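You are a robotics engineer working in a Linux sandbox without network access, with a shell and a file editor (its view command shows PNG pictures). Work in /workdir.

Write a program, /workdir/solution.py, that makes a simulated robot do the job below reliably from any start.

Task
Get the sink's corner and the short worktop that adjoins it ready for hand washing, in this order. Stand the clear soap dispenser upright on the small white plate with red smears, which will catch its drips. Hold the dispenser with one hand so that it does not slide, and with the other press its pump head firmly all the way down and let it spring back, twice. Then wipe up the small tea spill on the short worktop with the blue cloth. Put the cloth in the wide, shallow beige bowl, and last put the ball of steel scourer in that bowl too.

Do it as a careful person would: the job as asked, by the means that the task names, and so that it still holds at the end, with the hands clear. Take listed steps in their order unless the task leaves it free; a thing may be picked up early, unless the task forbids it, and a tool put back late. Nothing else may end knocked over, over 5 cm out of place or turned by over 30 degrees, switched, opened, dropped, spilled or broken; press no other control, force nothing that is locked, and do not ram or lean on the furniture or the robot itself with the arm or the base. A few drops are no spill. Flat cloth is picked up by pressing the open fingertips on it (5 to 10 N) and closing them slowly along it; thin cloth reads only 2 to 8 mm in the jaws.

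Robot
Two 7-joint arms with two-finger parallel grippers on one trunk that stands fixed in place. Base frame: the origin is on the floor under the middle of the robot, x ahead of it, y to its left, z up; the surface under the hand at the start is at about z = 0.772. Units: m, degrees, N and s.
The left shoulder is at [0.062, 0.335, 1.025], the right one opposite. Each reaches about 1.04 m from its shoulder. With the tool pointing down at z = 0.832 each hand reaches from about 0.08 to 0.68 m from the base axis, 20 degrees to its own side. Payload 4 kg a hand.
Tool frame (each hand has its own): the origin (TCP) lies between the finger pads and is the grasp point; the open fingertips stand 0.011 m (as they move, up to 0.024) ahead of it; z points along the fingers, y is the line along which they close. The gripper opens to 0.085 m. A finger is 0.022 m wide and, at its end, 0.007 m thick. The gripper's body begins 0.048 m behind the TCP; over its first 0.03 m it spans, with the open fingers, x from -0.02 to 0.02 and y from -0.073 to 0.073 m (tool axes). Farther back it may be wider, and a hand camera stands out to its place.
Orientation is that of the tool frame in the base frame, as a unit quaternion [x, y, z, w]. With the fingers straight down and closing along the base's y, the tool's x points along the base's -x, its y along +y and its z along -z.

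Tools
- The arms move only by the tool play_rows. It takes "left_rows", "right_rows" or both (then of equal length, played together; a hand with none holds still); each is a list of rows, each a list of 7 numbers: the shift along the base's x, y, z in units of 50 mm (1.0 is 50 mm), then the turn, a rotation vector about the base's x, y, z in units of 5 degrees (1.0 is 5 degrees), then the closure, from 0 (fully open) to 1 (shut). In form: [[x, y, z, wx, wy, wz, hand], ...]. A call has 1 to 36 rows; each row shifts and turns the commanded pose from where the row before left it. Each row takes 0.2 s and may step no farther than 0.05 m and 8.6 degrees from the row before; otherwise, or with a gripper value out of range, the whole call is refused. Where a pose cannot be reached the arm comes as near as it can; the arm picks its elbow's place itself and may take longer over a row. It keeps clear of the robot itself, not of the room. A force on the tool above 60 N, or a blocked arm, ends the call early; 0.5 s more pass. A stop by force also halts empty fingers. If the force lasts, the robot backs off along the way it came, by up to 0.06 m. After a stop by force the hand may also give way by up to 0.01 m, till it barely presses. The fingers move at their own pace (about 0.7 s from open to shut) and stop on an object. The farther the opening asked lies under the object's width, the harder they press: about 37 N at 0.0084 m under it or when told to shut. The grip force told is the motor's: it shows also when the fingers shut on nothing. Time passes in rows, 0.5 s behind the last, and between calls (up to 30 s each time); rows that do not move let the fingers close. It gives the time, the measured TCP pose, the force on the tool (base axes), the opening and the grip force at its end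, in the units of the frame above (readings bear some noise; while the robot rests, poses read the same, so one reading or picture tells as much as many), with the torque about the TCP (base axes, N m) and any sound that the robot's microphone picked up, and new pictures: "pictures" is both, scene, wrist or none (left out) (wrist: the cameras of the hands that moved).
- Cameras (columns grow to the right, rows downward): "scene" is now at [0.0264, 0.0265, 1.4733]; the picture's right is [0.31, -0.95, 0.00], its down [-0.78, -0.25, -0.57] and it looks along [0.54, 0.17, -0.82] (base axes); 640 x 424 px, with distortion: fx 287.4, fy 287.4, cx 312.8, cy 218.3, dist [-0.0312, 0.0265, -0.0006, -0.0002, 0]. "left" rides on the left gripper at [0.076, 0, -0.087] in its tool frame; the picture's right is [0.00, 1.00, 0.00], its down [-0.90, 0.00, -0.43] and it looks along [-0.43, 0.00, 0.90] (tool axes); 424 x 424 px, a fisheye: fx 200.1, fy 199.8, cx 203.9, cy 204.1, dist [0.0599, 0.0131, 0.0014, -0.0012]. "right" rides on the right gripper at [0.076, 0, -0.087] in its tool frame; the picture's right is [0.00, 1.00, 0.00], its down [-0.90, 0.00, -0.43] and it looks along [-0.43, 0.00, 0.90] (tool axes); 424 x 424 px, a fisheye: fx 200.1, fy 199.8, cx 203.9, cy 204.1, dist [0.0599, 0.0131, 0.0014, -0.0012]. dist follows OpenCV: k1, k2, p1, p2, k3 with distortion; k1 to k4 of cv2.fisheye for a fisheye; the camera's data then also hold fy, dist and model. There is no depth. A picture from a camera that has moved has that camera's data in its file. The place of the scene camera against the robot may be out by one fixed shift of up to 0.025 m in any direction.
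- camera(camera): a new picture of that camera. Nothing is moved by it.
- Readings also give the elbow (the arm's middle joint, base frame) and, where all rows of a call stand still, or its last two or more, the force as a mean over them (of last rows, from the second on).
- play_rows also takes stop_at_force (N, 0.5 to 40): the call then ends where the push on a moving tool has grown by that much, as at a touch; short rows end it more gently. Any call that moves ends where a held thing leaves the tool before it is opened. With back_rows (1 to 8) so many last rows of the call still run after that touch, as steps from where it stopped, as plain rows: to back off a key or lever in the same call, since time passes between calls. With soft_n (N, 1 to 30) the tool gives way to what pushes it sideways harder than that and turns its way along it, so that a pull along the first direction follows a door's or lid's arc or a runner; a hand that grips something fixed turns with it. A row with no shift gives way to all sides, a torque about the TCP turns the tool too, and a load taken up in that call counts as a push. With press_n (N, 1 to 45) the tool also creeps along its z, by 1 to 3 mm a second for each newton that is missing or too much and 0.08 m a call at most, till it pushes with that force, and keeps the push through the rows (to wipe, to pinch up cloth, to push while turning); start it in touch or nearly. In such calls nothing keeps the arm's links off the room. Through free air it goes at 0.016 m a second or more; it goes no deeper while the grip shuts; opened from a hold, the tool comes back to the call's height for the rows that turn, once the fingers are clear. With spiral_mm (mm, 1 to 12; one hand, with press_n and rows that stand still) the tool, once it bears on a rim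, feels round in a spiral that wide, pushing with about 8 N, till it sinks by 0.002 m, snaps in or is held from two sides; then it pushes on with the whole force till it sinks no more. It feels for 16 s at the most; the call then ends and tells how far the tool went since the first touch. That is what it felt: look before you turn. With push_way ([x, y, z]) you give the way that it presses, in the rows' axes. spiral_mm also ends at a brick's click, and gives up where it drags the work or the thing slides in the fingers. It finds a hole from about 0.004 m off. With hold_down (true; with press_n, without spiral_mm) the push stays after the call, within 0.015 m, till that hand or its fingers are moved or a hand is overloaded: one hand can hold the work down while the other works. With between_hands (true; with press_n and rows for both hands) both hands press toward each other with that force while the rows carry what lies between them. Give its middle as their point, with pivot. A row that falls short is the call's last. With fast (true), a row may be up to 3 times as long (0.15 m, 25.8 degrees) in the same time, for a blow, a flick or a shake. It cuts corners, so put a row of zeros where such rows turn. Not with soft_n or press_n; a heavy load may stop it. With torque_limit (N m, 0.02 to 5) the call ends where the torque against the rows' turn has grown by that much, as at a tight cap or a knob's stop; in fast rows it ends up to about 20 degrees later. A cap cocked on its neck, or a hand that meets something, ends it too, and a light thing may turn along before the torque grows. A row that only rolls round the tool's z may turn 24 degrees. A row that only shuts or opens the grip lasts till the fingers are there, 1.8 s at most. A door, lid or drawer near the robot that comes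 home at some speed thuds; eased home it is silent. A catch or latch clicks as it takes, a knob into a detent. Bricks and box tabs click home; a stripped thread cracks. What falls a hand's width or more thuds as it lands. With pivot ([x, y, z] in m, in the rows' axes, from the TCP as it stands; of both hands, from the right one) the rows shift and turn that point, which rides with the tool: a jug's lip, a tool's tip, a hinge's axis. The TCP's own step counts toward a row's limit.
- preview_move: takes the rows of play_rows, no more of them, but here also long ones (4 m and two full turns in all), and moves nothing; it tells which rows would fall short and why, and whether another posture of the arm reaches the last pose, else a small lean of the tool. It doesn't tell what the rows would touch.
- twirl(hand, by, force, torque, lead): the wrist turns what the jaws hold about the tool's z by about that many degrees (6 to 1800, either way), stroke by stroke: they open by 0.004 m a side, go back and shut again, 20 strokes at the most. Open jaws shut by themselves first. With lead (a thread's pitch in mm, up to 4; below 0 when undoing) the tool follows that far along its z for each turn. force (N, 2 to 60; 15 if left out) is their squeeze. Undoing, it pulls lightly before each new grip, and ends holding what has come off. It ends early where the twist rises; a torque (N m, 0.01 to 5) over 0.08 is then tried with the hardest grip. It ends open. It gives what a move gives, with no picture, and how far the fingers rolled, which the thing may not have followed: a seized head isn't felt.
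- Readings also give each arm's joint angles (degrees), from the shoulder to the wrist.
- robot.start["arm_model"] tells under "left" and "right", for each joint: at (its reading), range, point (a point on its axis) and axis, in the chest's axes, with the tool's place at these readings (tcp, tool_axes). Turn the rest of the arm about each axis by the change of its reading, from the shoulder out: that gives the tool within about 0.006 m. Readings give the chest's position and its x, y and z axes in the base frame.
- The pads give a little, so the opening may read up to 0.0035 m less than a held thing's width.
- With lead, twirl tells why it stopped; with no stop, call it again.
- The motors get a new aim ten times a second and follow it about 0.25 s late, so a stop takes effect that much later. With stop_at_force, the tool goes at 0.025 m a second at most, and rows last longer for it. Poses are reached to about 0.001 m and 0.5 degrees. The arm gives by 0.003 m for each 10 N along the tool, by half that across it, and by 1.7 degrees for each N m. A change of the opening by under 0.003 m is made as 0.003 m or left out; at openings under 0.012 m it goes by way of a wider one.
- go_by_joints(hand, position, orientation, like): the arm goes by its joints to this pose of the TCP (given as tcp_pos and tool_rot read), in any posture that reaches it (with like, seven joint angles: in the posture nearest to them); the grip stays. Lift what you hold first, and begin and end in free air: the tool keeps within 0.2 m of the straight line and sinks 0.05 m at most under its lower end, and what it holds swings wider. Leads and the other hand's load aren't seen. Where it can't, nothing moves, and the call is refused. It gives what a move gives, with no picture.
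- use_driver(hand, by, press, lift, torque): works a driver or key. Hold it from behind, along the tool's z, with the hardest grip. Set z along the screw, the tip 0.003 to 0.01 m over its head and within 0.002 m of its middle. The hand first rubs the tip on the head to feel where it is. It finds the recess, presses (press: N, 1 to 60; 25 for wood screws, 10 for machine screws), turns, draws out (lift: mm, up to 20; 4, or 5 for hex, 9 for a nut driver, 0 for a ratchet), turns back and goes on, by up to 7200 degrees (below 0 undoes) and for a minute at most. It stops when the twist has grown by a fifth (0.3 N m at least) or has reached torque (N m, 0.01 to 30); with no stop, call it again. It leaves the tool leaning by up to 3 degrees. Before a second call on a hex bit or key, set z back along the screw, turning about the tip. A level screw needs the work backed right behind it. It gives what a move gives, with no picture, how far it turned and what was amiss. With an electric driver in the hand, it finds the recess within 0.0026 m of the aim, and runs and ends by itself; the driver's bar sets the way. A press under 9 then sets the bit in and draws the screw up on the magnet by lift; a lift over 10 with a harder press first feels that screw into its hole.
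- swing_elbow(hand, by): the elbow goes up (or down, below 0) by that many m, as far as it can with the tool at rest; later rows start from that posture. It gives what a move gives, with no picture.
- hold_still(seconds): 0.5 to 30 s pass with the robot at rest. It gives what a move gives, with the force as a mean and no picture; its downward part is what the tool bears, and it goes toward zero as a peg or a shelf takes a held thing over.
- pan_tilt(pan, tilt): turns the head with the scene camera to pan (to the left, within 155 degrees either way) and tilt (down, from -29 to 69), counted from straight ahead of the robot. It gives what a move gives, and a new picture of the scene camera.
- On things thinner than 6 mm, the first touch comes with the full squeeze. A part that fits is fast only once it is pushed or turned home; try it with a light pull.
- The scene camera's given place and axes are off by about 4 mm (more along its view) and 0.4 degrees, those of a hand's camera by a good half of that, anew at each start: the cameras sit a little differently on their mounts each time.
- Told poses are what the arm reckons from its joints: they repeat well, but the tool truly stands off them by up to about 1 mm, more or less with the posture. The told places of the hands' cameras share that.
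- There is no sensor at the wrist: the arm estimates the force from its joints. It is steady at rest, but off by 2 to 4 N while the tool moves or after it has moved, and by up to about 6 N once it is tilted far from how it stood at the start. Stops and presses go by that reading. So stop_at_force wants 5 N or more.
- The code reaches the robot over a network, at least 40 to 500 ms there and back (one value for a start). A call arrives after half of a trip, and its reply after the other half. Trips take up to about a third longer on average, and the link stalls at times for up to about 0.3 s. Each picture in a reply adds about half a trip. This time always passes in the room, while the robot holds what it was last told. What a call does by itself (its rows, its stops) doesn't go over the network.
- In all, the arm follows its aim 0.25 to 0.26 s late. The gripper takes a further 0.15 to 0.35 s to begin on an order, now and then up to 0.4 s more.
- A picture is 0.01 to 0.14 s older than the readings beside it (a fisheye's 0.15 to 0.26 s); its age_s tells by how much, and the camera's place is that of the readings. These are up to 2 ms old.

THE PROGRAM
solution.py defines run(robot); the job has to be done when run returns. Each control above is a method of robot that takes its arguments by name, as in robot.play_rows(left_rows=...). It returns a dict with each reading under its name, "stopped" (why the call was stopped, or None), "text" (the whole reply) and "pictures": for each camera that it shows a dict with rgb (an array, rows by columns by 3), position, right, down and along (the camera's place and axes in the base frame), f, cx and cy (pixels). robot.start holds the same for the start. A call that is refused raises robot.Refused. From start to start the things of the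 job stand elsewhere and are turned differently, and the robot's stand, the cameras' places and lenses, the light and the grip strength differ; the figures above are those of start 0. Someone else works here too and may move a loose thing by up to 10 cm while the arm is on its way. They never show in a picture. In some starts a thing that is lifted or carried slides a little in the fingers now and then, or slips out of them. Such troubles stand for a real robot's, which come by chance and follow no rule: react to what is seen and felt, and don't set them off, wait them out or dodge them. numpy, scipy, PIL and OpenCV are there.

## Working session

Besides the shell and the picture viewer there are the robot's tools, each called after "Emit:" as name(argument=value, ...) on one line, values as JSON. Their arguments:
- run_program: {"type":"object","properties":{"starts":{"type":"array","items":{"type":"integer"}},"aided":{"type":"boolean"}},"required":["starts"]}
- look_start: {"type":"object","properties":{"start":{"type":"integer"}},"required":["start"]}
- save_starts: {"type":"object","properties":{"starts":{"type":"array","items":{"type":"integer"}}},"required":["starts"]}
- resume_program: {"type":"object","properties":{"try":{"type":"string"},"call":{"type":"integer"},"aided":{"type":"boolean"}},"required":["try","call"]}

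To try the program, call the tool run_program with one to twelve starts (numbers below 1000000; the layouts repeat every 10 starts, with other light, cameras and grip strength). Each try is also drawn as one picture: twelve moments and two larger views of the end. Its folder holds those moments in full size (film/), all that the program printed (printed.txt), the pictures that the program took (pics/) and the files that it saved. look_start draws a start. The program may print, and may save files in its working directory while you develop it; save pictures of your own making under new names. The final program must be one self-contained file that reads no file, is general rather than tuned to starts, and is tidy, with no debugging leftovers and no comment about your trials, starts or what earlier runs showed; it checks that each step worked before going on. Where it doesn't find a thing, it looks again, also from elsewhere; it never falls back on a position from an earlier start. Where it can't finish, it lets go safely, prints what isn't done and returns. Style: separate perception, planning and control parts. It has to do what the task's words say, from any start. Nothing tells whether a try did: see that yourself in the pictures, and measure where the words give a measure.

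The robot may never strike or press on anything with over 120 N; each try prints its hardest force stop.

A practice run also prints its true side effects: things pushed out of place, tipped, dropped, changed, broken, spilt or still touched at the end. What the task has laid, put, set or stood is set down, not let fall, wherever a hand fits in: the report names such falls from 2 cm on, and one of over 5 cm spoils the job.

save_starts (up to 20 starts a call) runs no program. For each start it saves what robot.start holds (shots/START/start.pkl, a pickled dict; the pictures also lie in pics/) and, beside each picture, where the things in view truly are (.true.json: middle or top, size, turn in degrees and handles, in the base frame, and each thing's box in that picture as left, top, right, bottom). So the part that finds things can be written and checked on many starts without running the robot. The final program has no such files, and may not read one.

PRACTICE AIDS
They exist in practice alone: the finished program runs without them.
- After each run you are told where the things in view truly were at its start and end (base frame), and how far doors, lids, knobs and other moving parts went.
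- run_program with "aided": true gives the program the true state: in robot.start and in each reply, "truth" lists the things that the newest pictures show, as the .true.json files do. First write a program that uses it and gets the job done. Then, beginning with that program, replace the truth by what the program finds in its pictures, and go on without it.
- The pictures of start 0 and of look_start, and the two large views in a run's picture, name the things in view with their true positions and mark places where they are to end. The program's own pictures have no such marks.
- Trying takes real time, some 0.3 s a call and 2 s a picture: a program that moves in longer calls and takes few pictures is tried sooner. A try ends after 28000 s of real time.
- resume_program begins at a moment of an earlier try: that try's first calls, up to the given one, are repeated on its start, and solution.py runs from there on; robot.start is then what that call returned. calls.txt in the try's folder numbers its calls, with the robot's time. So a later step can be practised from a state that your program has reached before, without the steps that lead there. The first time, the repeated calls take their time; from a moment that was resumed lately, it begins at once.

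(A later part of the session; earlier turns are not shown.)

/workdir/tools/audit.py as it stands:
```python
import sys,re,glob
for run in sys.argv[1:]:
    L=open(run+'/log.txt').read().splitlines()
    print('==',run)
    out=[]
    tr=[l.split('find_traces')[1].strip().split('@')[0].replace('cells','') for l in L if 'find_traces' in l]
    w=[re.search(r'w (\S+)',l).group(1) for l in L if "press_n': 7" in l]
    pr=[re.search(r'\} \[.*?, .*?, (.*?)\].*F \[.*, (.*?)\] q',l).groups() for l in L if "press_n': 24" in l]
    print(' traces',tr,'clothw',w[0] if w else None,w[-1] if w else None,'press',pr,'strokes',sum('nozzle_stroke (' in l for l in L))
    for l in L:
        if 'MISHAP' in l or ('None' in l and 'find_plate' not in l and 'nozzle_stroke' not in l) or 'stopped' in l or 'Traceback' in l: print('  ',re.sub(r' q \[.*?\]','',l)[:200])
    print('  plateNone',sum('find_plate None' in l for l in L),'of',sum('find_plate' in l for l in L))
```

```bash
cd /workdir && ls && ls runs | tail -15 && python tools/audit.py runs/025_* 2>&1 | tail -60
```

```text
__pycache__
dev
pics
runs
shots
solution.py
src
start0
tools
view
024_start3021
024_start3034
024_start3036
025_start2067
025_start4100
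025_start4211
025_start4322
025_start4433
025_start4544
025_start4655
025_start4766
025_start4877
025_start4988
025_start5099
025_start5110
== runs/025_start2067
 traces ['574', '0', '0'] clothw 0.0076 0.0073 press [('1.0824', '23.3'), ('1.0825', '23.3')] strokes 2
    177.2 c151   find_scourer None
    200.4 c169    L 5 {'stop_at_force': 8} [0.3785, 0.4332, 0.941] w 0.0496 F [0.0, -2.6, -0.3] stopped in row 5 (left hand): the force on the tool changed by as much as was asked; the commanded pose now
  plateNone 0 of 12
== runs/025_start4100
 traces ['706', '0', '0'] clothw 0.0067 0.0065 press [('1.082', '23.7'), ('1.082', '23.8')] strokes 1
    240.5 c155    L 6 {'stop_at_force': 8} [0.3711, 0.4041, 0.9428] w 0.0523 F [-0.9, -0.4, 0.9] stopped in row 6 (left hand): the force on the tool changed by as much as was asked; the commanded pose no
  plateNone 0 of 12
== runs/025_start4211
 traces ['703', '0', '0'] clothw 0.0019 0.0019 press [('1.083', '23.6'), ('1.0831', '23.9')] strokes 0
     33.4 c38    R 8 {'stop_at_force': 8} [0.4437, -0.0255, 0.9734] w 0.0631 F [-0.8, -1.0, 0.6] stopped in row 7 (right hand): the force on the tool changed by as much as was asked; the commanded pose n
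    144.6 c128   find_scourer None
    169.6 c147    L 6 {'stop_at_force': 8} [0.3338, 0.4702, 0.9409] w 0.0543 F [1.3, -0.4, -0.2] stopped in row 6 (left hand): the force on the tool changed by as much as was asked; the commanded pose no
  plateNone 0 of 12
== runs/025_start4322
 traces ['699', '0', '0'] clothw 0.0067 0.0061 press [('1.0826', '23.3'), ('1.0825', '23.4')] strokes 0
    150.5 c128   find_scourer None
  plateNone 0 of 12
== runs/025_start4433
 traces ['710', '0', '0'] clothw 0.0069 0.002 press [('1.083', '23.7'), ('1.0832', '23.5')] strokes 1
    204.1 c137   find_scourer None
  plateNone 0 of 12
== runs/025_start4544
 traces ['693', '0', '0'] clothw 0.0066 0.0063 press [('1.0835', '23.5'), ('1.0834', '25.0')] strokes 3
    232.2 c160   find_scourer None
    262.9 c178    L 6 {'stop_at_force': 8} [0.3824, 0.4061, 0.9393] w 0.0536 F [2.0, -0.2, 3.0] stopped in row 6 (left hand): the force on the tool changed by as much as was asked; the commanded pose now
  plateNone 0 of 12
== runs/025_start4655
 traces ['688', '0', '0'] clothw 0.0073 0.0073 press [('1.0831', '24.7'), ('1.0827', '24.7')] strokes 1
    212.0 c136   find_scourer None
    243.0 c154    L 6 {'stop_at_force': 8} [0.3544, 0.3198, 0.9409] w 0.0584 F [-1.0, 0.7, 2.0] stopped in row 6 (left hand): the force on the tool changed by as much as was asked; the commanded pose now
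  plateNone 0 of 12
== runs/025_start4766
 traces ['563', '0', '0'] clothw 0.0072 0.0072 press [('1.0829', '24.1'), ('1.0828', '24.5')] strokes 3
    203.5 c163   find_scourer None
  plateNone 0 of 12
== runs/025_start4877
 traces ['601', '0', '0'] clothw 0.0073 0.0073 press [('1.0825', '23.4'), ('1.0824', '25.0')] strokes 2
    171.7 c151   find_scourer None
    196.0 c170    L 6 {'stop_at_force': 8} [0.374, 0.4292, 0.9395] w 0.0504 F [0.5, 0.2, 0.4] stopped in row 6 (left hand): the force on the tool changed by as much as was asked; the commanded pose now l
  plateNone 0 of 12
== runs/025_start4988
 traces ['687', '0', '0'] clothw 0.002 0.002 press [('1.083', '24.1'), ('1.0829', '22.8')] strokes 3
    174.3 c162   find_scourer None
  plateNone 0 of 12
== runs/025_start5099
 traces ['692', '0', '0'] clothw 0.0073 0.0068 press [('1.0834', '23.0'), ('1.0836', '23.7')] strokes 1
    160.4 c138   find_scourer None
  plateNone 0 of 12
== runs/025_start5110
 traces ['669', '0', '0'] clothw 0.0025 0.0025 press [('1.0819', '24.7'), ('1.082', '24.2')] strokes 1
    208.2 c157    L 5 {'stop_at_force': 8} [0.3722, 0.4139, 0.9442] w 0.0518 F [-0.4, 1.0, -0.5] stopped in row 5 (left hand): the force on the tool changed by as much as was asked; the commanded pose no
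  plateNone 0 of 12
```

```bash
cd /workdir && sed -n 1,420p src/main.py
```

```text
"""Get the sink's corner and the short worktop ready for hand washing.

The right hand stands the soap dispenser on the plate and holds it. The left hand works the pump, wipes up
the tea and puts the cloth and the scourer in the bowl. Everything is found in the hand cameras' pictures,
and looked for again on the way to it. Units are metres, degrees and newtons, in the base frame.
"""
import math
from collections import namedtuple
from functools import cached_property
from itertools import chain

import cv2
import numpy as np
from scipy.spatial.transform import Rotation

# ---------------------------------------------------------------------------------------------------------
# Sizes and geometry
# ---------------------------------------------------------------------------------------------------------

WORKTOP = 0.900
PLATE_RADIUS, PLATE_RIM, PLATE_FLOOR = 0.100, WORKTOP + 0.020, WORKTOP + 0.006
BOWL_RADIUS, BOWL_RIM, BOWL_FLOOR = 0.115, WORKTOP + 0.045, WORKTOP + 0.009
PLATE_WELL, BOWL_WELL = 0.060, 0.075  # the radii inside their rims
BOTTLE_RADIUS, BOTTLE_HEIGHT, PUMP_TRAVEL = 0.032, 0.1625, 0.009
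FINGERTIP = 0.024  # how far the shut fingertips stand ahead of the TCP
UP = np.array([0.0, 0.0, 1.0])

Pose = namedtuple("Pose", "position rotation")


class Mishap(Exception):
    """Something did not go as planned; the step has to start afresh."""


def bearing(degrees):
    angle = np.radians(degrees)
    return np.stack([np.cos(angle), np.sin(angle), np.zeros_like(angle)], -1)


def wrap(degrees):
    return (degrees + 180.0) % 360.0 - 180.0


def at_height(point, z):
    return np.array([point[0], point[1], z])


def apart(a, b):
    """Distance in the horizontal plane."""
    return np.linalg.norm(np.asarray(a)[..., :2] - np.asarray(b)[..., :2], axis=-1)


def span(half, step):
    count = round(half / step)
    return np.arange(-count, count + 1) * step


def grid(*axes):
    return np.stack(np.meshgrid(*axes, indexing="ij"), -1).reshape(-1, len(axes))


# ---------------------------------------------------------------------------------------------------------
# Perception
# ---------------------------------------------------------------------------------------------------------

class View:
    """One picture of a hand camera, with the model of its fisheye lens."""

    ZOOM = 2
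    MOUNT_PLACE = np.array([0.076, 0.0, -0.087])
    MOUNT_AXES = np.array([[0.0, 1.0, 0.0], [-0.9, 0.0, -0.43], [-0.43, 0.0, 0.9]])

    def __init__(self, picture, opening):
        self.rgb = np.asarray(picture["rgb"])
        self.origin = np.array(picture["position"], float)
        self.axes = np.array([picture["right"], picture["down"], picture["along"]], float)
        self.focal = np.array([picture["f"], picture["fy"]])
        self.centre = np.array([picture["cx"], picture["cy"]])
        self.lens = np.array(picture["dist"], float)
        self.opening = opening
        self._blurred = {}

    def _pixels(self, rays):
        off_axis = np.hypot(rays[..., 0], rays[..., 1]) + 1e-12
        angle = np.minimum(np.arctan2(off_axis, rays[..., 2]), 1.6)
        bent = angle * np.polyval([*self.lens[::-1], 1.0], angle * angle)
        return rays[..., :2] * (bent / off_axis)[..., None] * self.focal + self.centre

    def project(self, points):
        return self._pixels((points - self.origin) @ self.axes.T)

    def pixels_per_metre(self, point):
        return self.focal[0] / np.linalg.norm(point - self.origin)

    @cached_property
    def grey_warmth(self):
        """How much more red than blue a grey thing looks, told by the gripper's body at the picture's foot."""
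        column, row = np.rint(self.centre + (0.0, 0.88) * self.focal).astype(int)
        body = self.rgb[row - 15:row + 15, column - 45:column + 45] + 6.0
        return np.median(np.log(body[..., 0] / body[..., 2]))

    @cached_property
    def usable(self):
        """The pixels that show the room, not the rim of the lens or the camera's own gripper."""
        mask = np.zeros(self.rgb.shape[:2], np.uint8)
        mask[3:int(self.centre[1] + 0.32 * self.focal[1]), 3:-3] = 1
        rows, columns = np.indices(mask.shape)
        mask[np.hypot(columns - self.centre[0], rows - self.centre[1]) > 1.17 * self.focal[0]] = 0
        half = self.opening / 2
        tip = 0.026 - 0.26 * half
        for side in (-1, 1):
            for x, thickness, z in ((0.012, 0.012, (-0.03, tip)), (0.02, 0.034, (-0.05, tip - 0.038))):
                box = grid((-x, x), (side * (half - 0.002), side * (half + thickness)), z)
                corners = self._pixels((box - self.MOUNT_PLACE) @ self.MOUNT_AXES.T)
                cv2.fillConvexPoly(mask, cv2.convexHull(corners.astype(np.int32)), 0)
        return mask

    @cached_property
    def _edges(self):
        """Edge directions as doubled angles, so that dark-to-light and light-to-dark count alike."""
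        zoom = dict(dsize=None, fx=self.ZOOM, fy=self.ZOOM)
        grey = cv2.resize(np.log(self.rgb.astype(np.float32).mean(2) + 12), interpolation=cv2.INTER_CUBIC, **zoom)
        grey = cv2.GaussianBlur(grey, (0, 0), 0.6 * self.ZOOM)
        usable = cv2.resize(self.usable, interpolation=cv2.INTER_NEAREST, **zoom)
        gx, gy = cv2.Scharr(grey, -1, 1, 0), cv2.Scharr(grey, -1, 0, 1)
        power = gx * gx + gy * gy
        weight = usable / (power + 12 * max(np.median(power[usable > 0]), 0.015))
        return np.dstack([(gx * gx - gy * gy) * weight, 2 * gx * gy * weight]).astype(np.float32)

    def edge_support(self, points, tangents, blur):
        """For each point of a line in space: from 1 (an edge runs along it) to -1 (an edge runs across it)."""
        blur = round(blur, 1)
        if blur not in self._blurred:
            self._blurred[blur] = cv2.GaussianBlur(self._edges, (0, 0), blur * self.ZOOM)
        field = self._blurred[blur]
        pixels = self.project(points)
        dx, dy = np.moveaxis(self.project(points + 0.001 * tangents) - pixels, -1, 0)
        column, row = np.moveaxis(np.rint((pixels + 0.5) * self.ZOOM - 0.5).astype(int), -1, 0)
        edge = field[row.clip(0, field.shape[0] - 1), column.clip(0, field.shape[1] - 1)]
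        return (edge[..., 0] * (dy * dy - dx * dx) - edge[..., 1] * 2 * dx * dy) / (dx * dx + dy * dy + 1e-12)


def flank(profile, count):
    """Evenly spaced rows of (radius, height, their slopes) along a profile of (radius, height) corners."""
    corners = np.array(profile)
    lengths = np.r_[0, np.cumsum(np.linalg.norm(np.diff(corners, axis=0), axis=1))]
    marks = (np.arange(count) + 0.5) / count * lengths[-1]
    before, here, after = (np.stack([np.interp(marks + d, lengths, c) for c in corners.T], -1)
                           for d in (-0.002, 0, 0.002))
    return np.hstack([here, (after - before) / np.linalg.norm(after - before, axis=1, keepdims=True)])


def arc(radius, height, angles):
    """Rows of (radius, height, angle from the side that faces the camera) on a level circle."""
    return np.array([(radius, height, angle) for angle in angles])


class Outline:
    """The outline of an upright round thing, in parts that all have to be seen for a good score."""

    def __init__(self, flanks, arcs):
        flanks, arcs = [np.vstack(part) for part in flanks], [np.vstack(part) for part in arcs]
        sizes = [len(part) for part in flanks + flanks + arcs]
        self.flanks, self.arcs = np.vstack(flanks), np.vstack(arcs)
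        self.part_means = np.repeat(np.eye(len(sizes)) / sizes, sizes, axis=0)

    def _lines(self, feet, eye):
        x, y, rise = np.hsplit(eye - feet, 3)
        facing = np.degrees(np.arctan2(y, x))
        r, z, dr, dz = self.flanks.T
        grazing = np.degrees(np.arccos(np.clip((r + dr / dz * (rise - z)) / (np.hypot(x, y) + 1e-9), -1, 1)))
        points, tangents = [], []
        for side in (-1, 1):
            out = bearing(facing + side * grazing)
            points.append(out * r[:, None] + UP * z[:, None])
            tangents.append(out * dr[:, None] + UP * dz[:, None])
        r, z, angle = self.arcs.T
        points.append(bearing(facing + angle) * r[:, None] + UP * z[:, None])
        tangents.append(bearing(facing + angle + 90))
        return feet[:, None] + np.concatenate(points, 1), np.concatenate(tangents, 1)

    def scores(self, view, feet, blur):
        parts = np.vstack([view.edge_support(*self._lines(some, view.origin), blur) @ self.part_means
                           for some in np.array_split(feet, 1 + len(feet) // 2000)])
        return np.exp(np.log(parts.clip(0) + 0.05).mean(1)) - 0.05

    def fit(self, view, foot, reach, below=0.002, above=0.002):
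        """The best place for the foot near a guess, and its score."""
        scale = view.pixels_per_metre(foot + 0.12 * UP)
        coarse = grid(span(reach, 0.002), span(reach, 0.002), np.arange(-below, above + 1e-6, 0.001))
        fine = grid(span(0.002, 0.0005), span(0.002, 0.0005), span(0.0008, 0.0004))
        for shifts, blur in ((coarse, 0.0008 * scale), (fine, 0.0004 * scale)):
            scores = self.scores(view, foot + shifts, max(0.6, blur))
            foot = foot + shifts[scores.argmax()]
        return foot, scores.max()


SHOULDER = [(0.0305, 0.094), (0.0295, 0.100), (0.0270, 0.108), (0.0195, 0.116)]
COLLAR = flank([(0.0148, 0.124), (0.0148, 0.140)], 5)
TUBE = flank([(0.0061, 0.097), (0.0061, 0.115)], 3)
STEM = flank([(0.0042, 0.146), (0.0042, 0.152)], 1)
NECK = flank([(0.0064, 0.1545), (0.0064, 0.1585)], 2)
NOZZLE = flank([(0.011, 0.159), (0.027, 0.159), (0.034, 0.156)], 12)
COLLAR_FOOT = arc(0.0148, 0.1234, range(-60, 61, 20))
COLLAR_TOP = arc(0.0134, 0.1413, (-50, -30, 30, 50))
HEAD_FRONT = [arc(0.0064, 0.1537, (-30, 0, 30)), arc(0.0098, 0.1603, (-45, -15, 15, 45))]

WHOLE_BOTTLE = Outline(
    flanks=[[flank([(0.031, 0.02)] + SHOULDER, 11)], [COLLAR, TUBE, STEM, NECK]],
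    arcs=[[COLLAR_FOOT, COLLAR_TOP, arc(0.0105, 0.161, (-30, 30, 150, 210))],
          [arc(0.028, 0.0, (-50, 0, 50)), arc(0.031, 0.0636, (-60, -30, 0, 30, 60))],
          [arc(0.031, 0.0636, (120, 150, 210, 240))]])
BOTTLE_IN_HAND = Outline(flanks=[[flank(SHOULDER, 5), TUBE], [COLLAR, STEM]], arcs=[[COLLAR_FOOT], [COLLAR_TOP]])
PUMP_HEAD = Outline(flanks=[[NECK]], arcs=[[part] for part in HEAD_FRONT])


def find_bottle(view, around, reach, plate):
    """The middle of the dispenser's foot, standing upright on the worktop or on the plate, or None."""
    feet = at_height(around, WORKTOP) + grid(span(reach, 0.003), span(reach, 0.003), [0])
    feet[apart(feet, plate) < PLATE_RADIUS - BOTTLE_RADIUS, 2] = PLATE_FLOOR
    feet = feet[apart(feet, view.origin) > 0.05]
    blur = max(1.0, 0.0012 * view.pixels_per_metre(at_height(around, WORKTOP + 0.1)))
    scores = WHOLE_BOTTLE.scores(view, feet, blur)
    fits = []
    for _ in range(6):
        peak = feet[scores.argmax()]
        scores[apart(feet, peak) < 0.025] = -1
        fits.append((*WHOLE_BOTTLE.fit(view, peak, 0.006), peak[2]))
    foot, score, floor = max(fits, key=lambda fit: fit[1])
    rival = max((other_score for other, other_score, _ in fits if apart(other, foot) > 0.04), default=0)
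    return at_height(foot, floor) if score > max(0.11, 1.3 * rival) else None


def find_bottle_in_hand(view, expected):
    """The foot of the dispenser that stands or hangs between the camera's own fingers, or None."""
    foot, score = BOTTLE_IN_HAND.fit(view, expected, 0.008, below=0.040, above=0.008)
    return foot if score > 0.12 else None


def pump_depth(view, foot):
    """How far the pump head is pushed down."""
    depths = np.arange(-0.003, PUMP_TRAVEL + 0.003, 0.00025)
    return depths[PUMP_HEAD.scores(view, foot - depths[:, None] * UP, 1.0).argmax()]


class NozzleVotes:
    """What all pictures so far say about the direction of the dispenser's nozzle."""

    STEP = 3.0
    AZIMUTHS = np.arange(0, 360, STEP)

    def __init__(self):
        self.votes = np.zeros(len(self.AZIMUTHS))

    def add(self, view, foot):
        foot, score = WHOLE_BOTTLE.fit(view, foot, 0.008, 0.003, 0.003)
        if score < 0.15:
            return
        r, z, dr, dz = NOZZLE.T
        out = bearing(self.AZIMUTHS)[:, None]
        along = out * dr[:, None] + UP * dz[:, None]
        tries = []
        for shift in grid(span(0.0008, 0.0008), span(0.0008, 0.0008)) @ view.axes[:2]:
            middle = foot + shift + out * r[:, None] + UP * z[:, None]
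            sight = middle - view.origin
            across = np.cross(along, sight / np.linalg.norm(sight, axis=-1, keepdims=True))
            length_seen = np.linalg.norm(across, axis=-1) + 1e-9
            across *= 0.003 / length_seen[..., None]
            sides = [(view.edge_support(middle + side * across, along, 0.6) * length_seen).mean(1) for side in (-1, 1)]
            tries.append(0.3 * np.mean(sides, 0) + 0.7 * np.min(sides, 0))
        self.votes += np.max(tries, 0)

    def turn(self, degrees):
        self.votes = np.roll(self.votes, round(degrees / self.STEP))

    @property
    def azimuth(self):
        return self.AZIMUTHS[self.votes.argmax()]

    @property
    def sure(self):
        others = self.votes[np.abs(wrap(self.AZIMUTHS - self.azimuth)) > 30]
        return self.votes.max() > max(0.3, 1.5 * others.max())


class TopView:
    """A picture redrawn as a level plane seen from above, with colours relative to the bare worktop."""

    CELL = 0.002
    XY = np.array([0.16, -0.45]) + CELL * np.moveaxis(np.indices((380, 600)), 0, 2)

    def __init__(self, view, height):
        points = np.dstack([self.XY, np.full(self.XY.shape[:2], height)])
        columns, rows = np.moveaxis(view.project(points).astype(np.float32), 2, 0)
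        sight = points - view.origin
        steep = -sight[..., 2] > 0.3 * np.linalg.norm(sight, axis=-1)
        self.seen = steep & (cv2.remap(view.usable, columns, rows, cv2.INTER_NEAREST) > 0)
        light = np.log(cv2.remap(view.rgb, columns, rows, cv2.INTER_LINEAR).astype(np.float32) + 6)
        tone = np.dstack([light[..., 0] - light[..., 1], light[..., 2] - light[..., 1], light.mean(2)])
        greyish = np.abs(tone[..., 0] - tone[..., 1] - view.grey_warmth - 0.1) < 0.25
        greyish &= self.seen & (np.abs(self.XY[..., 0] - 0.55) < 0.25)
        if greyish.any():
            tone -= np.median(tone[greyish], 0)
        tone *= self.seen[..., None]
        self.red, self.blue = np.moveaxis(cv2.GaussianBlur(tone[..., :2], (0, 0), 0.8), 2, 0)
        self.bright = tone[..., 2]
        self.warmth = self.red - self.blue
        self.is_blue = self.warmth < -0.4
        self.is_beige = (self.warmth > 0.22) & (self.blue < -0.13) & (self.red > -0.06)

    def within(self, centre, radius):
        return apart(self.XY, centre) < radius

    def best(self, scores):
        cell = np.unravel_index(scores.argmax(), scores.shape)
        return self.XY[cell], scores[cell]

    def ring_mean(self, values, inner, outer):
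        """For each cell, the mean of the values that lie between two distances from it."""
        distance = np.hypot(*np.meshgrid(span(outer, self.CELL), span(outer, self.CELL)))
        kernel = ((distance >= inner) & (distance <= outer)).astype(np.float32)
        return cv2.filter2D(values.astype(np.float32), -1, kernel / kernel.sum(), borderType=cv2.BORDER_CONSTANT)

    def grown(self, mask, by):
        size = 2 * round(by / self.CELL) + 1
        return cv2.dilate(mask.astype(np.uint8), cv2.getStructuringElement(cv2.MORPH_ELLIPSE, (size, size))) > 0

    def blobs(self, mask, least_area, most_area):
        """The connected parts of a mask that have a fitting area, largest first."""
        _, labels, stats, _ = cv2.connectedComponentsWithStats(mask.astype(np.uint8))
        areas = stats[:, cv2.CC_STAT_AREA] * self.CELL ** 2
        return [labels == i for i in np.argsort(-areas) if i > 0 and least_area <= areas[i] <= most_area]


def fit_rim(view, centres, radius, height):
    """The middle of the level circle, near one of the centres, that the edges follow best; or None."""
    angles = np.arange(0, 360, 6.0)
    for blur in (1.4, 0.8):
        points = np.column_stack([centres, np.full(len(centres), height)])[:, None] + radius * bearing(angles)
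        scores = view.edge_support(points, bearing(angles + 90), blur).mean(1)
        best = centres[scores.argmax()]
        centres = best + grid(span(0.006, 0.001), span(0.006, 0.001))
    return best if scores.max() > 0.25 else None


def find_plate(view):
    """The middle of the pale thing that has red smears and a round rim of the plate's size, or None."""
    top = TopView(view, PLATE_RIM)
    smears = (top.red > 0.04) & (top.blue > -2 * top.red) & (top.bright > -0.5)
    pale = top.seen & ~top.is_beige & (top.bright > -0.15)
    likely = top.grown(top.ring_mean(smears, 0, 0.06) > 0.003, 0.02) & (top.ring_mean(pale, 0, 0.08) > 0.25)
    centres = top.XY[::3, ::3][likely[::3, ::3]]
    return fit_rim(view, centres, PLATE_RADIUS, PLATE_RIM) if len(centres) else None


def find_bowl(view):
    """The middle of the wide beige disc, or None."""
    top = TopView(view, BOWL_RIM)
    beige = np.where(top.is_beige, 1, -1) * (top.seen & ~top.is_blue)
    inside = top.ring_mean(beige, BOWL_RADIUS - 0.02, BOWL_RADIUS)
    outside = top.ring_mean(beige, BOWL_RADIUS, BOWL_RADIUS + 0.02)
    centre, score = top.best((inside - outside) / 2)
    return centre if score > 0.22 else None


def find_cloth(view, floor):
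    """The points that the blue cloth covers, or None."""
    top = TopView(view, floor + 0.008)
    blobs = top.blobs(top.is_blue, 0.002, 0.03)
    return top.XY[blobs[0]] if blobs else None


def find_spill(view, plate):
    """The points of the small tan puddle with bare worktop all round it, not on the plate's sink side, or None."""
    top = TopView(view, WORKTOP)
    bare = top.seen & (np.abs(top.warmth) < 0.12) & (np.abs(top.bright) < 0.45)
    tan = (top.warmth > 0.14) & (top.blue < -0.08) & (top.XY[..., 1] > plate[1] - PLATE_RADIUS)
    for blob in top.blobs(tan, 0.0004, 0.01):
        around = top.grown(blob, 0.014) & ~top.grown(blob, 0.006)
        if bare[around].mean() > 0.68 and np.median(top.red[blob]) < -0.7 * np.median(top.blue[blob]):
            return top.XY[blob]
    return None


def find_traces(view, spill, dishes):
    """The points near the former spill that still show tea; None if the place itself is hidden."""
    top = TopView(view, WORKTOP)
    clear = top.seen & ~top.grown(top.is_blue, 0.006)
    for dish in dishes:
        clear &= ~top.within(dish.centre, dish.radius + 0.015)
    if clear[top.within(spill, 0.035)].mean() < 0.6:
        return None
    clear &= top.within(spill, 0.085)
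    tea = clear & (top.warmth > np.median(top.warmth[clear]) + 0.06) & (top.blue < np.median(top.blue[clear]) - 0.03)
    return top.XY[np.any(top.blobs(tea, 0.00001, 1.0) + [np.zeros_like(tea)], 0)]


def find_scourer(view, plate, floor):
    """The middle of the small patch of strong texture that has no direction, or None."""
    top = TopView(view, floor + 0.013)
    gx, gy = np.gradient(cv2.GaussianBlur(top.bright, (0, 0), 0.7))
    weight = ~top.grown(~top.seen, 0.006) / (gx * gx + gy * gy + 0.06 ** 2)
    xx, yy, xy = (top.ring_mean(product * weight, 0, 0.009) for product in (gx * gx, gy * gy, gx * gy))
    grain = xx + yy - np.hypot(xx - yy, 2 * xy)
    scores = top.ring_mean(grain, 0, 0.024) - 2 * top.ring_mean(grain, 0.045, 0.065)
    centre, score = top.best(scores * ~top.within(plate, PLATE_RADIUS))
    if score < 0.27:
        return None
    return top.XY[top.within(centre, 0.045) & (grain > 0.4 * grain[top.within(centre, 0.02)].mean())].mean(0)


# ---------------------------------------------------------------------------------------------------------
# Planning
# ---------------------------------------------------------------------------------------------------------

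GRASP_HEIGHT, GRASP_DEPTH, GRASP_PITCH = 0.062, 0.004, 10.0
FOREHAND = 0.31  # from the wrist to the TCP
WRIST_LIMIT = 0.57  # the right wrist stays short of this x, clear of the taps and of what lies by them
OVER_BOTTLE = PLATE_FLOOR + BOTTLE_HEIGHT + 0.05
LEFT_SHOULDER, ARM_REACH = np.array([0.062, 0.335, 1.025]), 0.71  # the reach is that of the wrist
```

```bash
cd /workdir && sed -n 420,800p src/main.py
```

```text
LEFT_SHOULDER, ARM_REACH = np.array([0.062, 0.335, 1.025]), 0.71  # the reach is that of the wrist
GRIPPER_BALLS = np.array([(0, y, z, r) for side in (-1, 1) for y, z, r in
                          ((side * 0.045, 0.005, 0.012), (side * 0.055, -0.03, 0.02), (side * 0.05, -0.065, 0.028))]
                         + [(0.076, 0, -0.095, 0.03), (0, 0, -0.14, 0.05)])

Obstacle = namedtuple("Obstacle", "centre radius top")


def side_frame(heading, pitch):
    """Fingers along the heading and pitched down, closing level, with the camera on top."""
    along = bearing(heading) * math.cos(math.radians(pitch)) - UP * math.sin(math.radians(pitch))
    across = bearing(heading - 90)
    return np.column_stack([np.cross(across, along), across, along])


def down_frame(yaw, lean=0.0):
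    """Fingers down and leaning out along the yaw, with the camera on the near side."""
    return Rotation.from_euler("ZY", [yaw, -lean], degrees=True).as_matrix() @ np.diag([-1.0, 1.0, -1.0])


RIGHT_POSTURE = [-45, 25, -20, 95, -35, 95, 120]
RIGHT_LOOKOUTS = [Pose(np.array(place), side_frame(heading, pitch)) for place, heading, pitch in (
    ((0.46, -0.42, 1.14), 75, 35), ((0.46, -0.34, 1.16), 85, 45), ((0.43, -0.42, 1.15), 55, 45))]
LEFT_LOOKOUTS = [Pose(np.array(place), down_frame(yaw, lean)) for place, yaw, lean in (
    ((0.44, 0.14, 1.18), 10, 0), ((0.60, 0.11, 1.13), 5, 22), ((0.50, 0.02, 1.17), 0, 5),
    ((0.44, 0.32, 1.17), 35, 0), ((0.64, 0.20, 1.12), 15, 22), ((0.64, 0.0, 1.12), 0, 22))]


def side_grasp(foot, heading, back=0.0, rise=0.0, pitch=GRASP_PITCH):
    """The pose that holds the dispenser from the side, or one on the way there."""
    along = side_frame(heading, GRASP_PITCH)[:, 2]
    return Pose(foot + (GRASP_HEIGHT + rise) * UP + (GRASP_DEPTH - back) * along, side_frame(heading, pitch))


def held_foot(pose):
    """Where the dispenser's foot is when it is held as planned."""
    return pose.position - GRASP_HEIGHT * UP - GRASP_DEPTH * pose.rotation[:, 2]


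def headings_at(foot, back):
    """The headings that keep the right wrist clear of the room, easiest first."""
    easiest = math.degrees(math.acos(np.clip((foot[0] - 0.46) / 0.3, -0.4, 0.9)))
    options = [easiest + 5 * step for step in sorted(range(-5, 6), key=abs)]
    return [h for h in options if max(foot[0] - d * bearing(h)[0] for d in (FOREHAND, FOREHAND + back)) < WRIST_LIMIT]


def carry_stage(gap):
    """How far to carry the dispenser next, that far from the plate's middle: up to the rim, then bit by bit."""
    return gap if gap < 0.05 else max(0.035, gap - PLATE_RADIUS - BOTTLE_RADIUS - 0.015)


def beside_plate(foot, plate):
    """Whether the dispenser can come down on the worktop without meeting the plate's rim."""
    gap = apart(foot, plate)
    return gap > PLATE_RADIUS + BOTTLE_RADIUS + 0.005 or (gap > PLATE_RADIUS and foot[2] < PLATE_RIM - 0.005)


def nozzle_stroke(azimuth, lowest, highest):
    """From which heading to which the dispenser is to be turned, so that its nozzle points away from the hand."""
    error = wrap(azimuth - (lowest + highest) / 2)
    if abs(error) <= 35:
        return None
    turn = min(abs(error) - 15, highest - lowest)
    return (highest, highest - turn) if error > 0 else (lowest, lowest + turn)


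def easy_yaw(point):
    """The yaw of the left hand at which its wrist has room to turn either way."""
    dx, dy = point[:2] - LEFT_SHOULDER[:2]
    return math.degrees(math.atan2(dy, dx)) + 35


def raised(pose, z):
    """A pose of the left hand lifted to a height at least, and leaning out as far as the arm's reach calls for."""
    position = at_height(pose.position, max(pose.position[2], z))
    axis = np.cross(position - LEFT_SHOULDER, UP)
    for lean in range(0, 46, 3):
        rotation = Rotation.from_rotvec(lean * axis / np.linalg.norm(axis), degrees=True).as_matrix() @ pose.rotation
        if np.linalg.norm(position - FOREHAND * rotation[:, 2] - LEFT_SHOULDER) < ARM_REACH:
            break
    return Pose(position, rotation)


def surface_height(point, plate, bowl):
    """The height of what lies under a point: the worktop or one of the dishes."""
    return max(np.interp(apart(point, plate), (PLATE_WELL, PLATE_RADIUS), (PLATE_FLOOR, PLATE_RIM), right=WORKTOP),
               np.interp(apart(point, bowl), (BOWL_WELL / 2, BOWL_WELL, BOWL_RADIUS),
                         (BOWL_FLOOR, BOWL_RIM - 0.008, BOWL_RIM), right=WORKTOP))


def clearance(pose, obstacles):
    """The least level gap between the gripper and the obstacles that rise as high as it."""
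    centres, radii = pose.position + GRIPPER_BALLS[:, :3] @ pose.rotation.T, GRIPPER_BALLS[:, 3]
    gaps = [(apart(centres, o.centre) - o.radius - radii)[centres[:, 2] - radii < o.top] for o in obstacles]
    return np.concatenate(gaps + [[1.0]]).min()


def down_frames(point, yaws, leans, obstacles):
    """Ways for the left hand to come down on a point: in the given order, but those with room first."""
    frames = [down_frame(yaw, lean) for lean in leans for yaw in yaws]
    return sorted(frames, key=lambda frame: -min(clearance(Pose(point, frame), obstacles), 0.01))


def pinch_area(cells, dishes):
    """The part of the cloth that does not lie across the rim of a dish."""
    for dish in dishes:
        beyond = apart(cells, dish.centre) - dish.radius
        if beyond.min() < 0 < beyond.max() and np.abs(beyond).max() > 0.03:
            cells = max(cells[beyond > 0.025], cells[beyond < -0.025], key=len)
    return cells


def cloth_yaws(cells):
    """Yaws that close the fingers along one of the cloth's edges, then any other."""
    easy = easy_yaw(cells.mean(0))
    edge = cv2.minAreaRect(cells.astype(np.float32))[2]
    first = (edge - easy + 20) % 90 + easy - 20
    return [first, first + 90, easy, easy + 45]


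def route(start, goal, bottle):
    """Poses from start to goal: straight, or over the dispenser if it stands in the way."""
    line = np.linspace(start.position, goal.position, 30)
    if bottle is None or not ((apart(line, bottle) < 0.15) & (line[:, 2] < OVER_BOTTLE - 0.01)).any():
        return [goal]
    return [raised(start, OVER_BOTTLE), raised(goal, OVER_BOTTLE), goal]


def wiping_path(cells, yaw, dishes):
    """Points a centimetre apart along lanes that go to and fro over the cells and keep off the dishes."""
    axes = bearing(np.array([yaw, yaw + 90]))[:, :2]
    (back, right), (front, left) = (cells @ axes.T).min(0), (cells @ axes.T).max(0)
    half = max((left - right) / 2 - 0.008, 0.008)
    corners = []
    for i, lane in enumerate((left + right) / 2 + np.linspace(half, -half, 1 + math.ceil(half / 0.011))):
        corners += [(front + 0.025, lane), (back - 0.025, lane)][::-1 if i % 2 else 1]
    corners = np.array(corners) @ axes
    path = np.vstack([corners[:1]] + [np.linspace(a, b, 1 + math.ceil(apart(a, b) / 0.01))[1:]
                                      for a, b in zip(corners, corners[1:])])
    for dish in dishes:
        distance = apart(path, dish.centre)[:, None] + 1e-9
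        path = dish.centre + (path - dish.centre) * np.maximum(1, (dish.radius + 0.035) / distance)
    return path


# ---------------------------------------------------------------------------------------------------------
# Control
# ---------------------------------------------------------------------------------------------------------

class Hand:
    """One arm with its gripper and its camera."""

    ROW_SHIFT, ROW_TURN, MOST_ROWS = 0.05, 5.0, 36

    def __init__(self, robot, side):
        self.robot, self.side = robot, side
        self.readings = robot.start
        self.closure = 0.0

    @property
    def pose(self):
        return Pose(np.array(self.readings[f"{self.side}_tcp_pos"], float),
                    Rotation.from_quat(self.readings[f"{self.side}_tool_rot"]).as_matrix())

    @property
    def opening(self):
        return self.readings[f"{self.side}_width"]

    @property
    def push(self):
        """How hard the hand bears down."""
        return self.readings[f"{self.side}_contact_force"][2]

    @property
    def holding(self):
        return self.closure == 1 and self.opening > 0.001

    def look(self):
        return View(self.robot.camera(camera=self.side)["pictures"][self.side], self.opening)

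    def _row(self, shift=(0, 0, 0), turn=(0, 0, 0), closure=None):
        return [*(float(s) / self.ROW_SHIFT for s in shift), *(float(t) / self.ROW_TURN for t in turn),
                float(self.closure if closure is None else closure)]

    @staticmethod
    def _difference(start, goal):
        return (goal.position - start.position,
                Rotation.from_matrix(goal.rotation @ start.rotation.T).as_rotvec(degrees=True))

    def _play(self, rows, **options):
        """Plays the rows. Only a guarded move may end early."""
        for first in range(0, len(rows), self.MOST_ROWS):
            part = {f"{self.side}_rows": rows[first:first + self.MOST_ROWS]}
            self.readings = self.robot.play_rows(**part, pictures="none", **options)
            if self.readings["stopped"]:
                if "stop_at_force" in options:
                    return
                raise Mishap(f"the {self.side} hand was stopped: {self.readings['stopped']}")

    def _rows_to(self, goal, step):
        shift, turn = self._difference(self.pose, goal)
        count = max(1, math.ceil(np.linalg.norm(shift) / step), math.ceil(np.linalg.norm(turn) / 7.5))
        return [self._row(shift / count, turn / count)] * count

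    def _is_at(self, goal, distance, angle):
        shift, turn = self._difference(self.pose, goal)
        return np.linalg.norm(shift) < distance and np.linalg.norm(turn) < angle

    def can_reach(self, poses):
        rows = [self._row(*self._difference(a, b)) for a, b in zip([self.pose] + poses, poses)]
        return f"{self.side} hand would fall short" not in self.robot.preview_move(**{f"{self.side}_rows": rows})

    def move(self, goal, step=0.04):
        """Goes straight to a pose. After a press the arm's aim lies off its pose, so the rest is made up for."""
        for _ in range(3):
            if self._is_at(goal, 0.0015, 1.0):
                return
            self._play(self._rows_to(goal, step) + [self._row()])
        if not self._is_at(goal, 0.005, 3.0):
            raise Mishap(f"the {self.side} hand does not reach {goal.position.round(2)}")

    def shift(self, by, step=0.04):
        self.move(Pose(self.pose.position + by, self.pose.rotation), step)

    def change_posture(self, goal, joints):
        self.readings = self.robot.go_by_joints(
            hand=self.side, position=goal.position.tolist(),
            orientation=Rotation.from_matrix(goal.rotation).as_quat().tolist(), like=joints)

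    def creep(self, position, step=0.004):
        """Goes slowly to a position, or till the hand or what it holds touches something."""
        self._play(self._rows_to(Pose(position, self.pose.rotation), step), stop_at_force=8)

    def grip(self, closure):
        if closure != self.closure:
            self.closure = closure
            self._play([self._row()])

    def press(self, force, rows):
        self._play([self._row()] * rows, press_n=force, push_way=[0, 0, -1])

    def pinch(self, force):
        """Presses the open fingertips on cloth and closes them slowly along it."""
        closures = [self.closure] * 8 + list(np.linspace(self.closure, 1, 8)) + [1, 1]
        self.closure = 1.0
        self._play([self._row(closure=c) for c in closures], press_n=force, push_way=[0, 0, -1])

    def rub(self, path, force):
        """Bears down where it stands and follows a level path from there."""
        steps = [self._row((dx, dy, 0)) for dx, dy in np.diff(path, axis=0)]
        self._play([self._row()] * 5 + steps, press_n=force, push_way=[0, 0, -1])


# ---------------------------------------------------------------------------------------------------------
# The job
# ---------------------------------------------------------------------------------------------------------

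class Job:
    """The steps of the job. Each looks first and checks its result, so it can start afresh after a mishap."""

    BOTTLE_APPROACH = [(0.14, 0.11, 25), (0.16, 0.03, GRASP_PITCH), (0.08, 0.0, GRASP_PITCH)]
    BOTTLE_CARRY, CLOTH_CARRY, SCOURER_CARRY = PLATE_RIM + 0.013, BOWL_RIM + 0.06, BOWL_RIM + 0.04

    def __init__(self, robot):
        self.left, self.right = Hand(robot, "left"), Hand(robot, "right")
        self.plate = self.bottle = self.bowl = self.spill = None
        self.heading = None  # of the right hand, while its fingers are round the dispenser
        self.gripped_at = None  # its pose when it last shut on the standing dispenser
        self.nozzle = NozzleVotes()
        self.presses = 0

    # ---- looking for things and getting about

    @property
    def dishes(self):
        return [Obstacle(self.plate, PLATE_RADIUS, PLATE_RIM), Obstacle(self.bowl, BOWL_RADIUS, BOWL_RIM)]

    def obstacles_round(self, point):
        return ([dish for dish in self.dishes if apart(point, dish.centre) > dish.radius]
                + [Obstacle(self.bottle, BOTTLE_RADIUS + 0.005, self.bottle[2] + BOTTLE_HEIGHT)])

    def resting_point(self, points):
        """The point of the worktop or of a dish under the middle of the points."""
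        middle = np.reshape(points, (-1, 2)).mean(0)
        return at_height(middle, surface_height(middle, self.plate, self.bowl))

    def travel(self, goal):
        for pose in route(self.left.pose, goal, self.bottle):
            self.left.move(pose)

    def search(self, name, find, first=0):
        """Looks from one of the left hand's lookouts after the other."""
        for lookout in LEFT_LOOKOUTS[first:] + LEFT_LOOKOUTS[:first]:
            self.travel(lookout)
            found = find(self.left.look())
            if found is not None:
                return found
        raise Mishap(f"the {name} is not to be seen")

    def reachable_frame(self, point, frames, backs):
        for frame in frames:
            if self.left.can_reach([Pose(point - back * frame[:, 2], frame) for back in (*backs, 0)]):
                return frame
        raise Mishap(f"the left hand does not reach {point.round(2)}")

    def home_in(self, name, find, found, rise, frames_for, backs):
        """Nears a thing with the left hand in stages, and starts over whenever it is seen elsewhere.

        find gives the thing's middle or the points that it covers. Returns the pose that far over its middle.
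        """
        for _ in range(6):
            point = self.resting_point(found) + rise * UP
            frame = self.reachable_frame(point, frames_for(found, point), backs)
            for back in backs:
                self.travel(Pose(point - back * frame[:, 2], frame))
                found = find(self.left.look())
                if found is None or apart(self.resting_point(found), point) > 0.018:
                    break
                point = self.resting_point(found) + rise * UP
            else:
                return Pose(point, frame)
            self.left.move(Pose(point - backs[0] * frame[:, 2], frame))
            if found is None:
                found = self.search(name, find)
        raise Mishap(f"the {name} does not stay in one place")

    def take_up_lookouts(self):
        self.right.change_posture(RIGHT_LOOKOUTS[0], RIGHT_POSTURE)
        self.right.move(RIGHT_LOOKOUTS[0])
        self.travel(LEFT_LOOKOUTS[0])

    # ---- finding and gripping the dispenser

    def search_bottle(self):
        self.nozzle = NozzleVotes()
        for hand, lookouts in ((self.right, RIGHT_LOOKOUTS), (self.left, LEFT_LOOKOUTS)):
            for lookout in lookouts:
                hand.move(lookout)
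                view = hand.look()
                foot = find_bottle(view, (0.55, -0.15), 0.30, self.plate)
                if foot is not None:
                    self.nozzle.add(view, foot)
                    return foot
        raise Mishap("the dispenser is not to be seen standing")

    def views_from_above(self, foot):
        """Looks down on the dispenser with the left camera, from one side after the other."""
        for dx, dy in ((0.0, 0.08), (0.11, 0.09), (0.07, 0.13), (-0.08, 0.10)):
            point = foot + (dx, dy, 0)
            pose = raised(Pose(point, down_frame(easy_yaw(point), 8)), OVER_BOTTLE + 0.01)
            if self.left.can_reach([pose]):
                self.left.move(pose)
                yield self.left.look()

    def bottle_near(self, foot):
        """Looks for the dispenser again. Unless it is where it was, the left camera has its say too."""
        seen = None
        for view in chain([self.right.look()], self.views_from_above(foot)):
            found = find_bottle(view, foot, 0.13, self.plate)
            if found is None:
                continue
            if any(apart(found, before) < 0.015 for before in (foot, seen) if before is not None):
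                self.nozzle.add(view, found)
                return found
            seen = found
        return seen

    def reachable_heading(self, foot, stages):
        for heading in headings_at(foot, max((stage[0] for stage in stages), default=0)):
            if self.right.can_reach([side_grasp(foot, heading, *stage) for stage in stages + [()]]):
                return heading
        raise Mishap(f"the right hand does not reach {foot.round(2)}")

    def reach_round_bottle(self):
        """Brings the open right hand round the dispenser, and starts over whenever it is seen elsewhere."""
        foot = self.search_bottle()
        for _ in range(6):
            heading = self.reachable_heading(foot, self.BOTTLE_APPROACH)
            for stage in self.BOTTLE_APPROACH:
                self.right.move(side_grasp(foot, heading, *stage))
                seen = self.bottle_near(foot)
```

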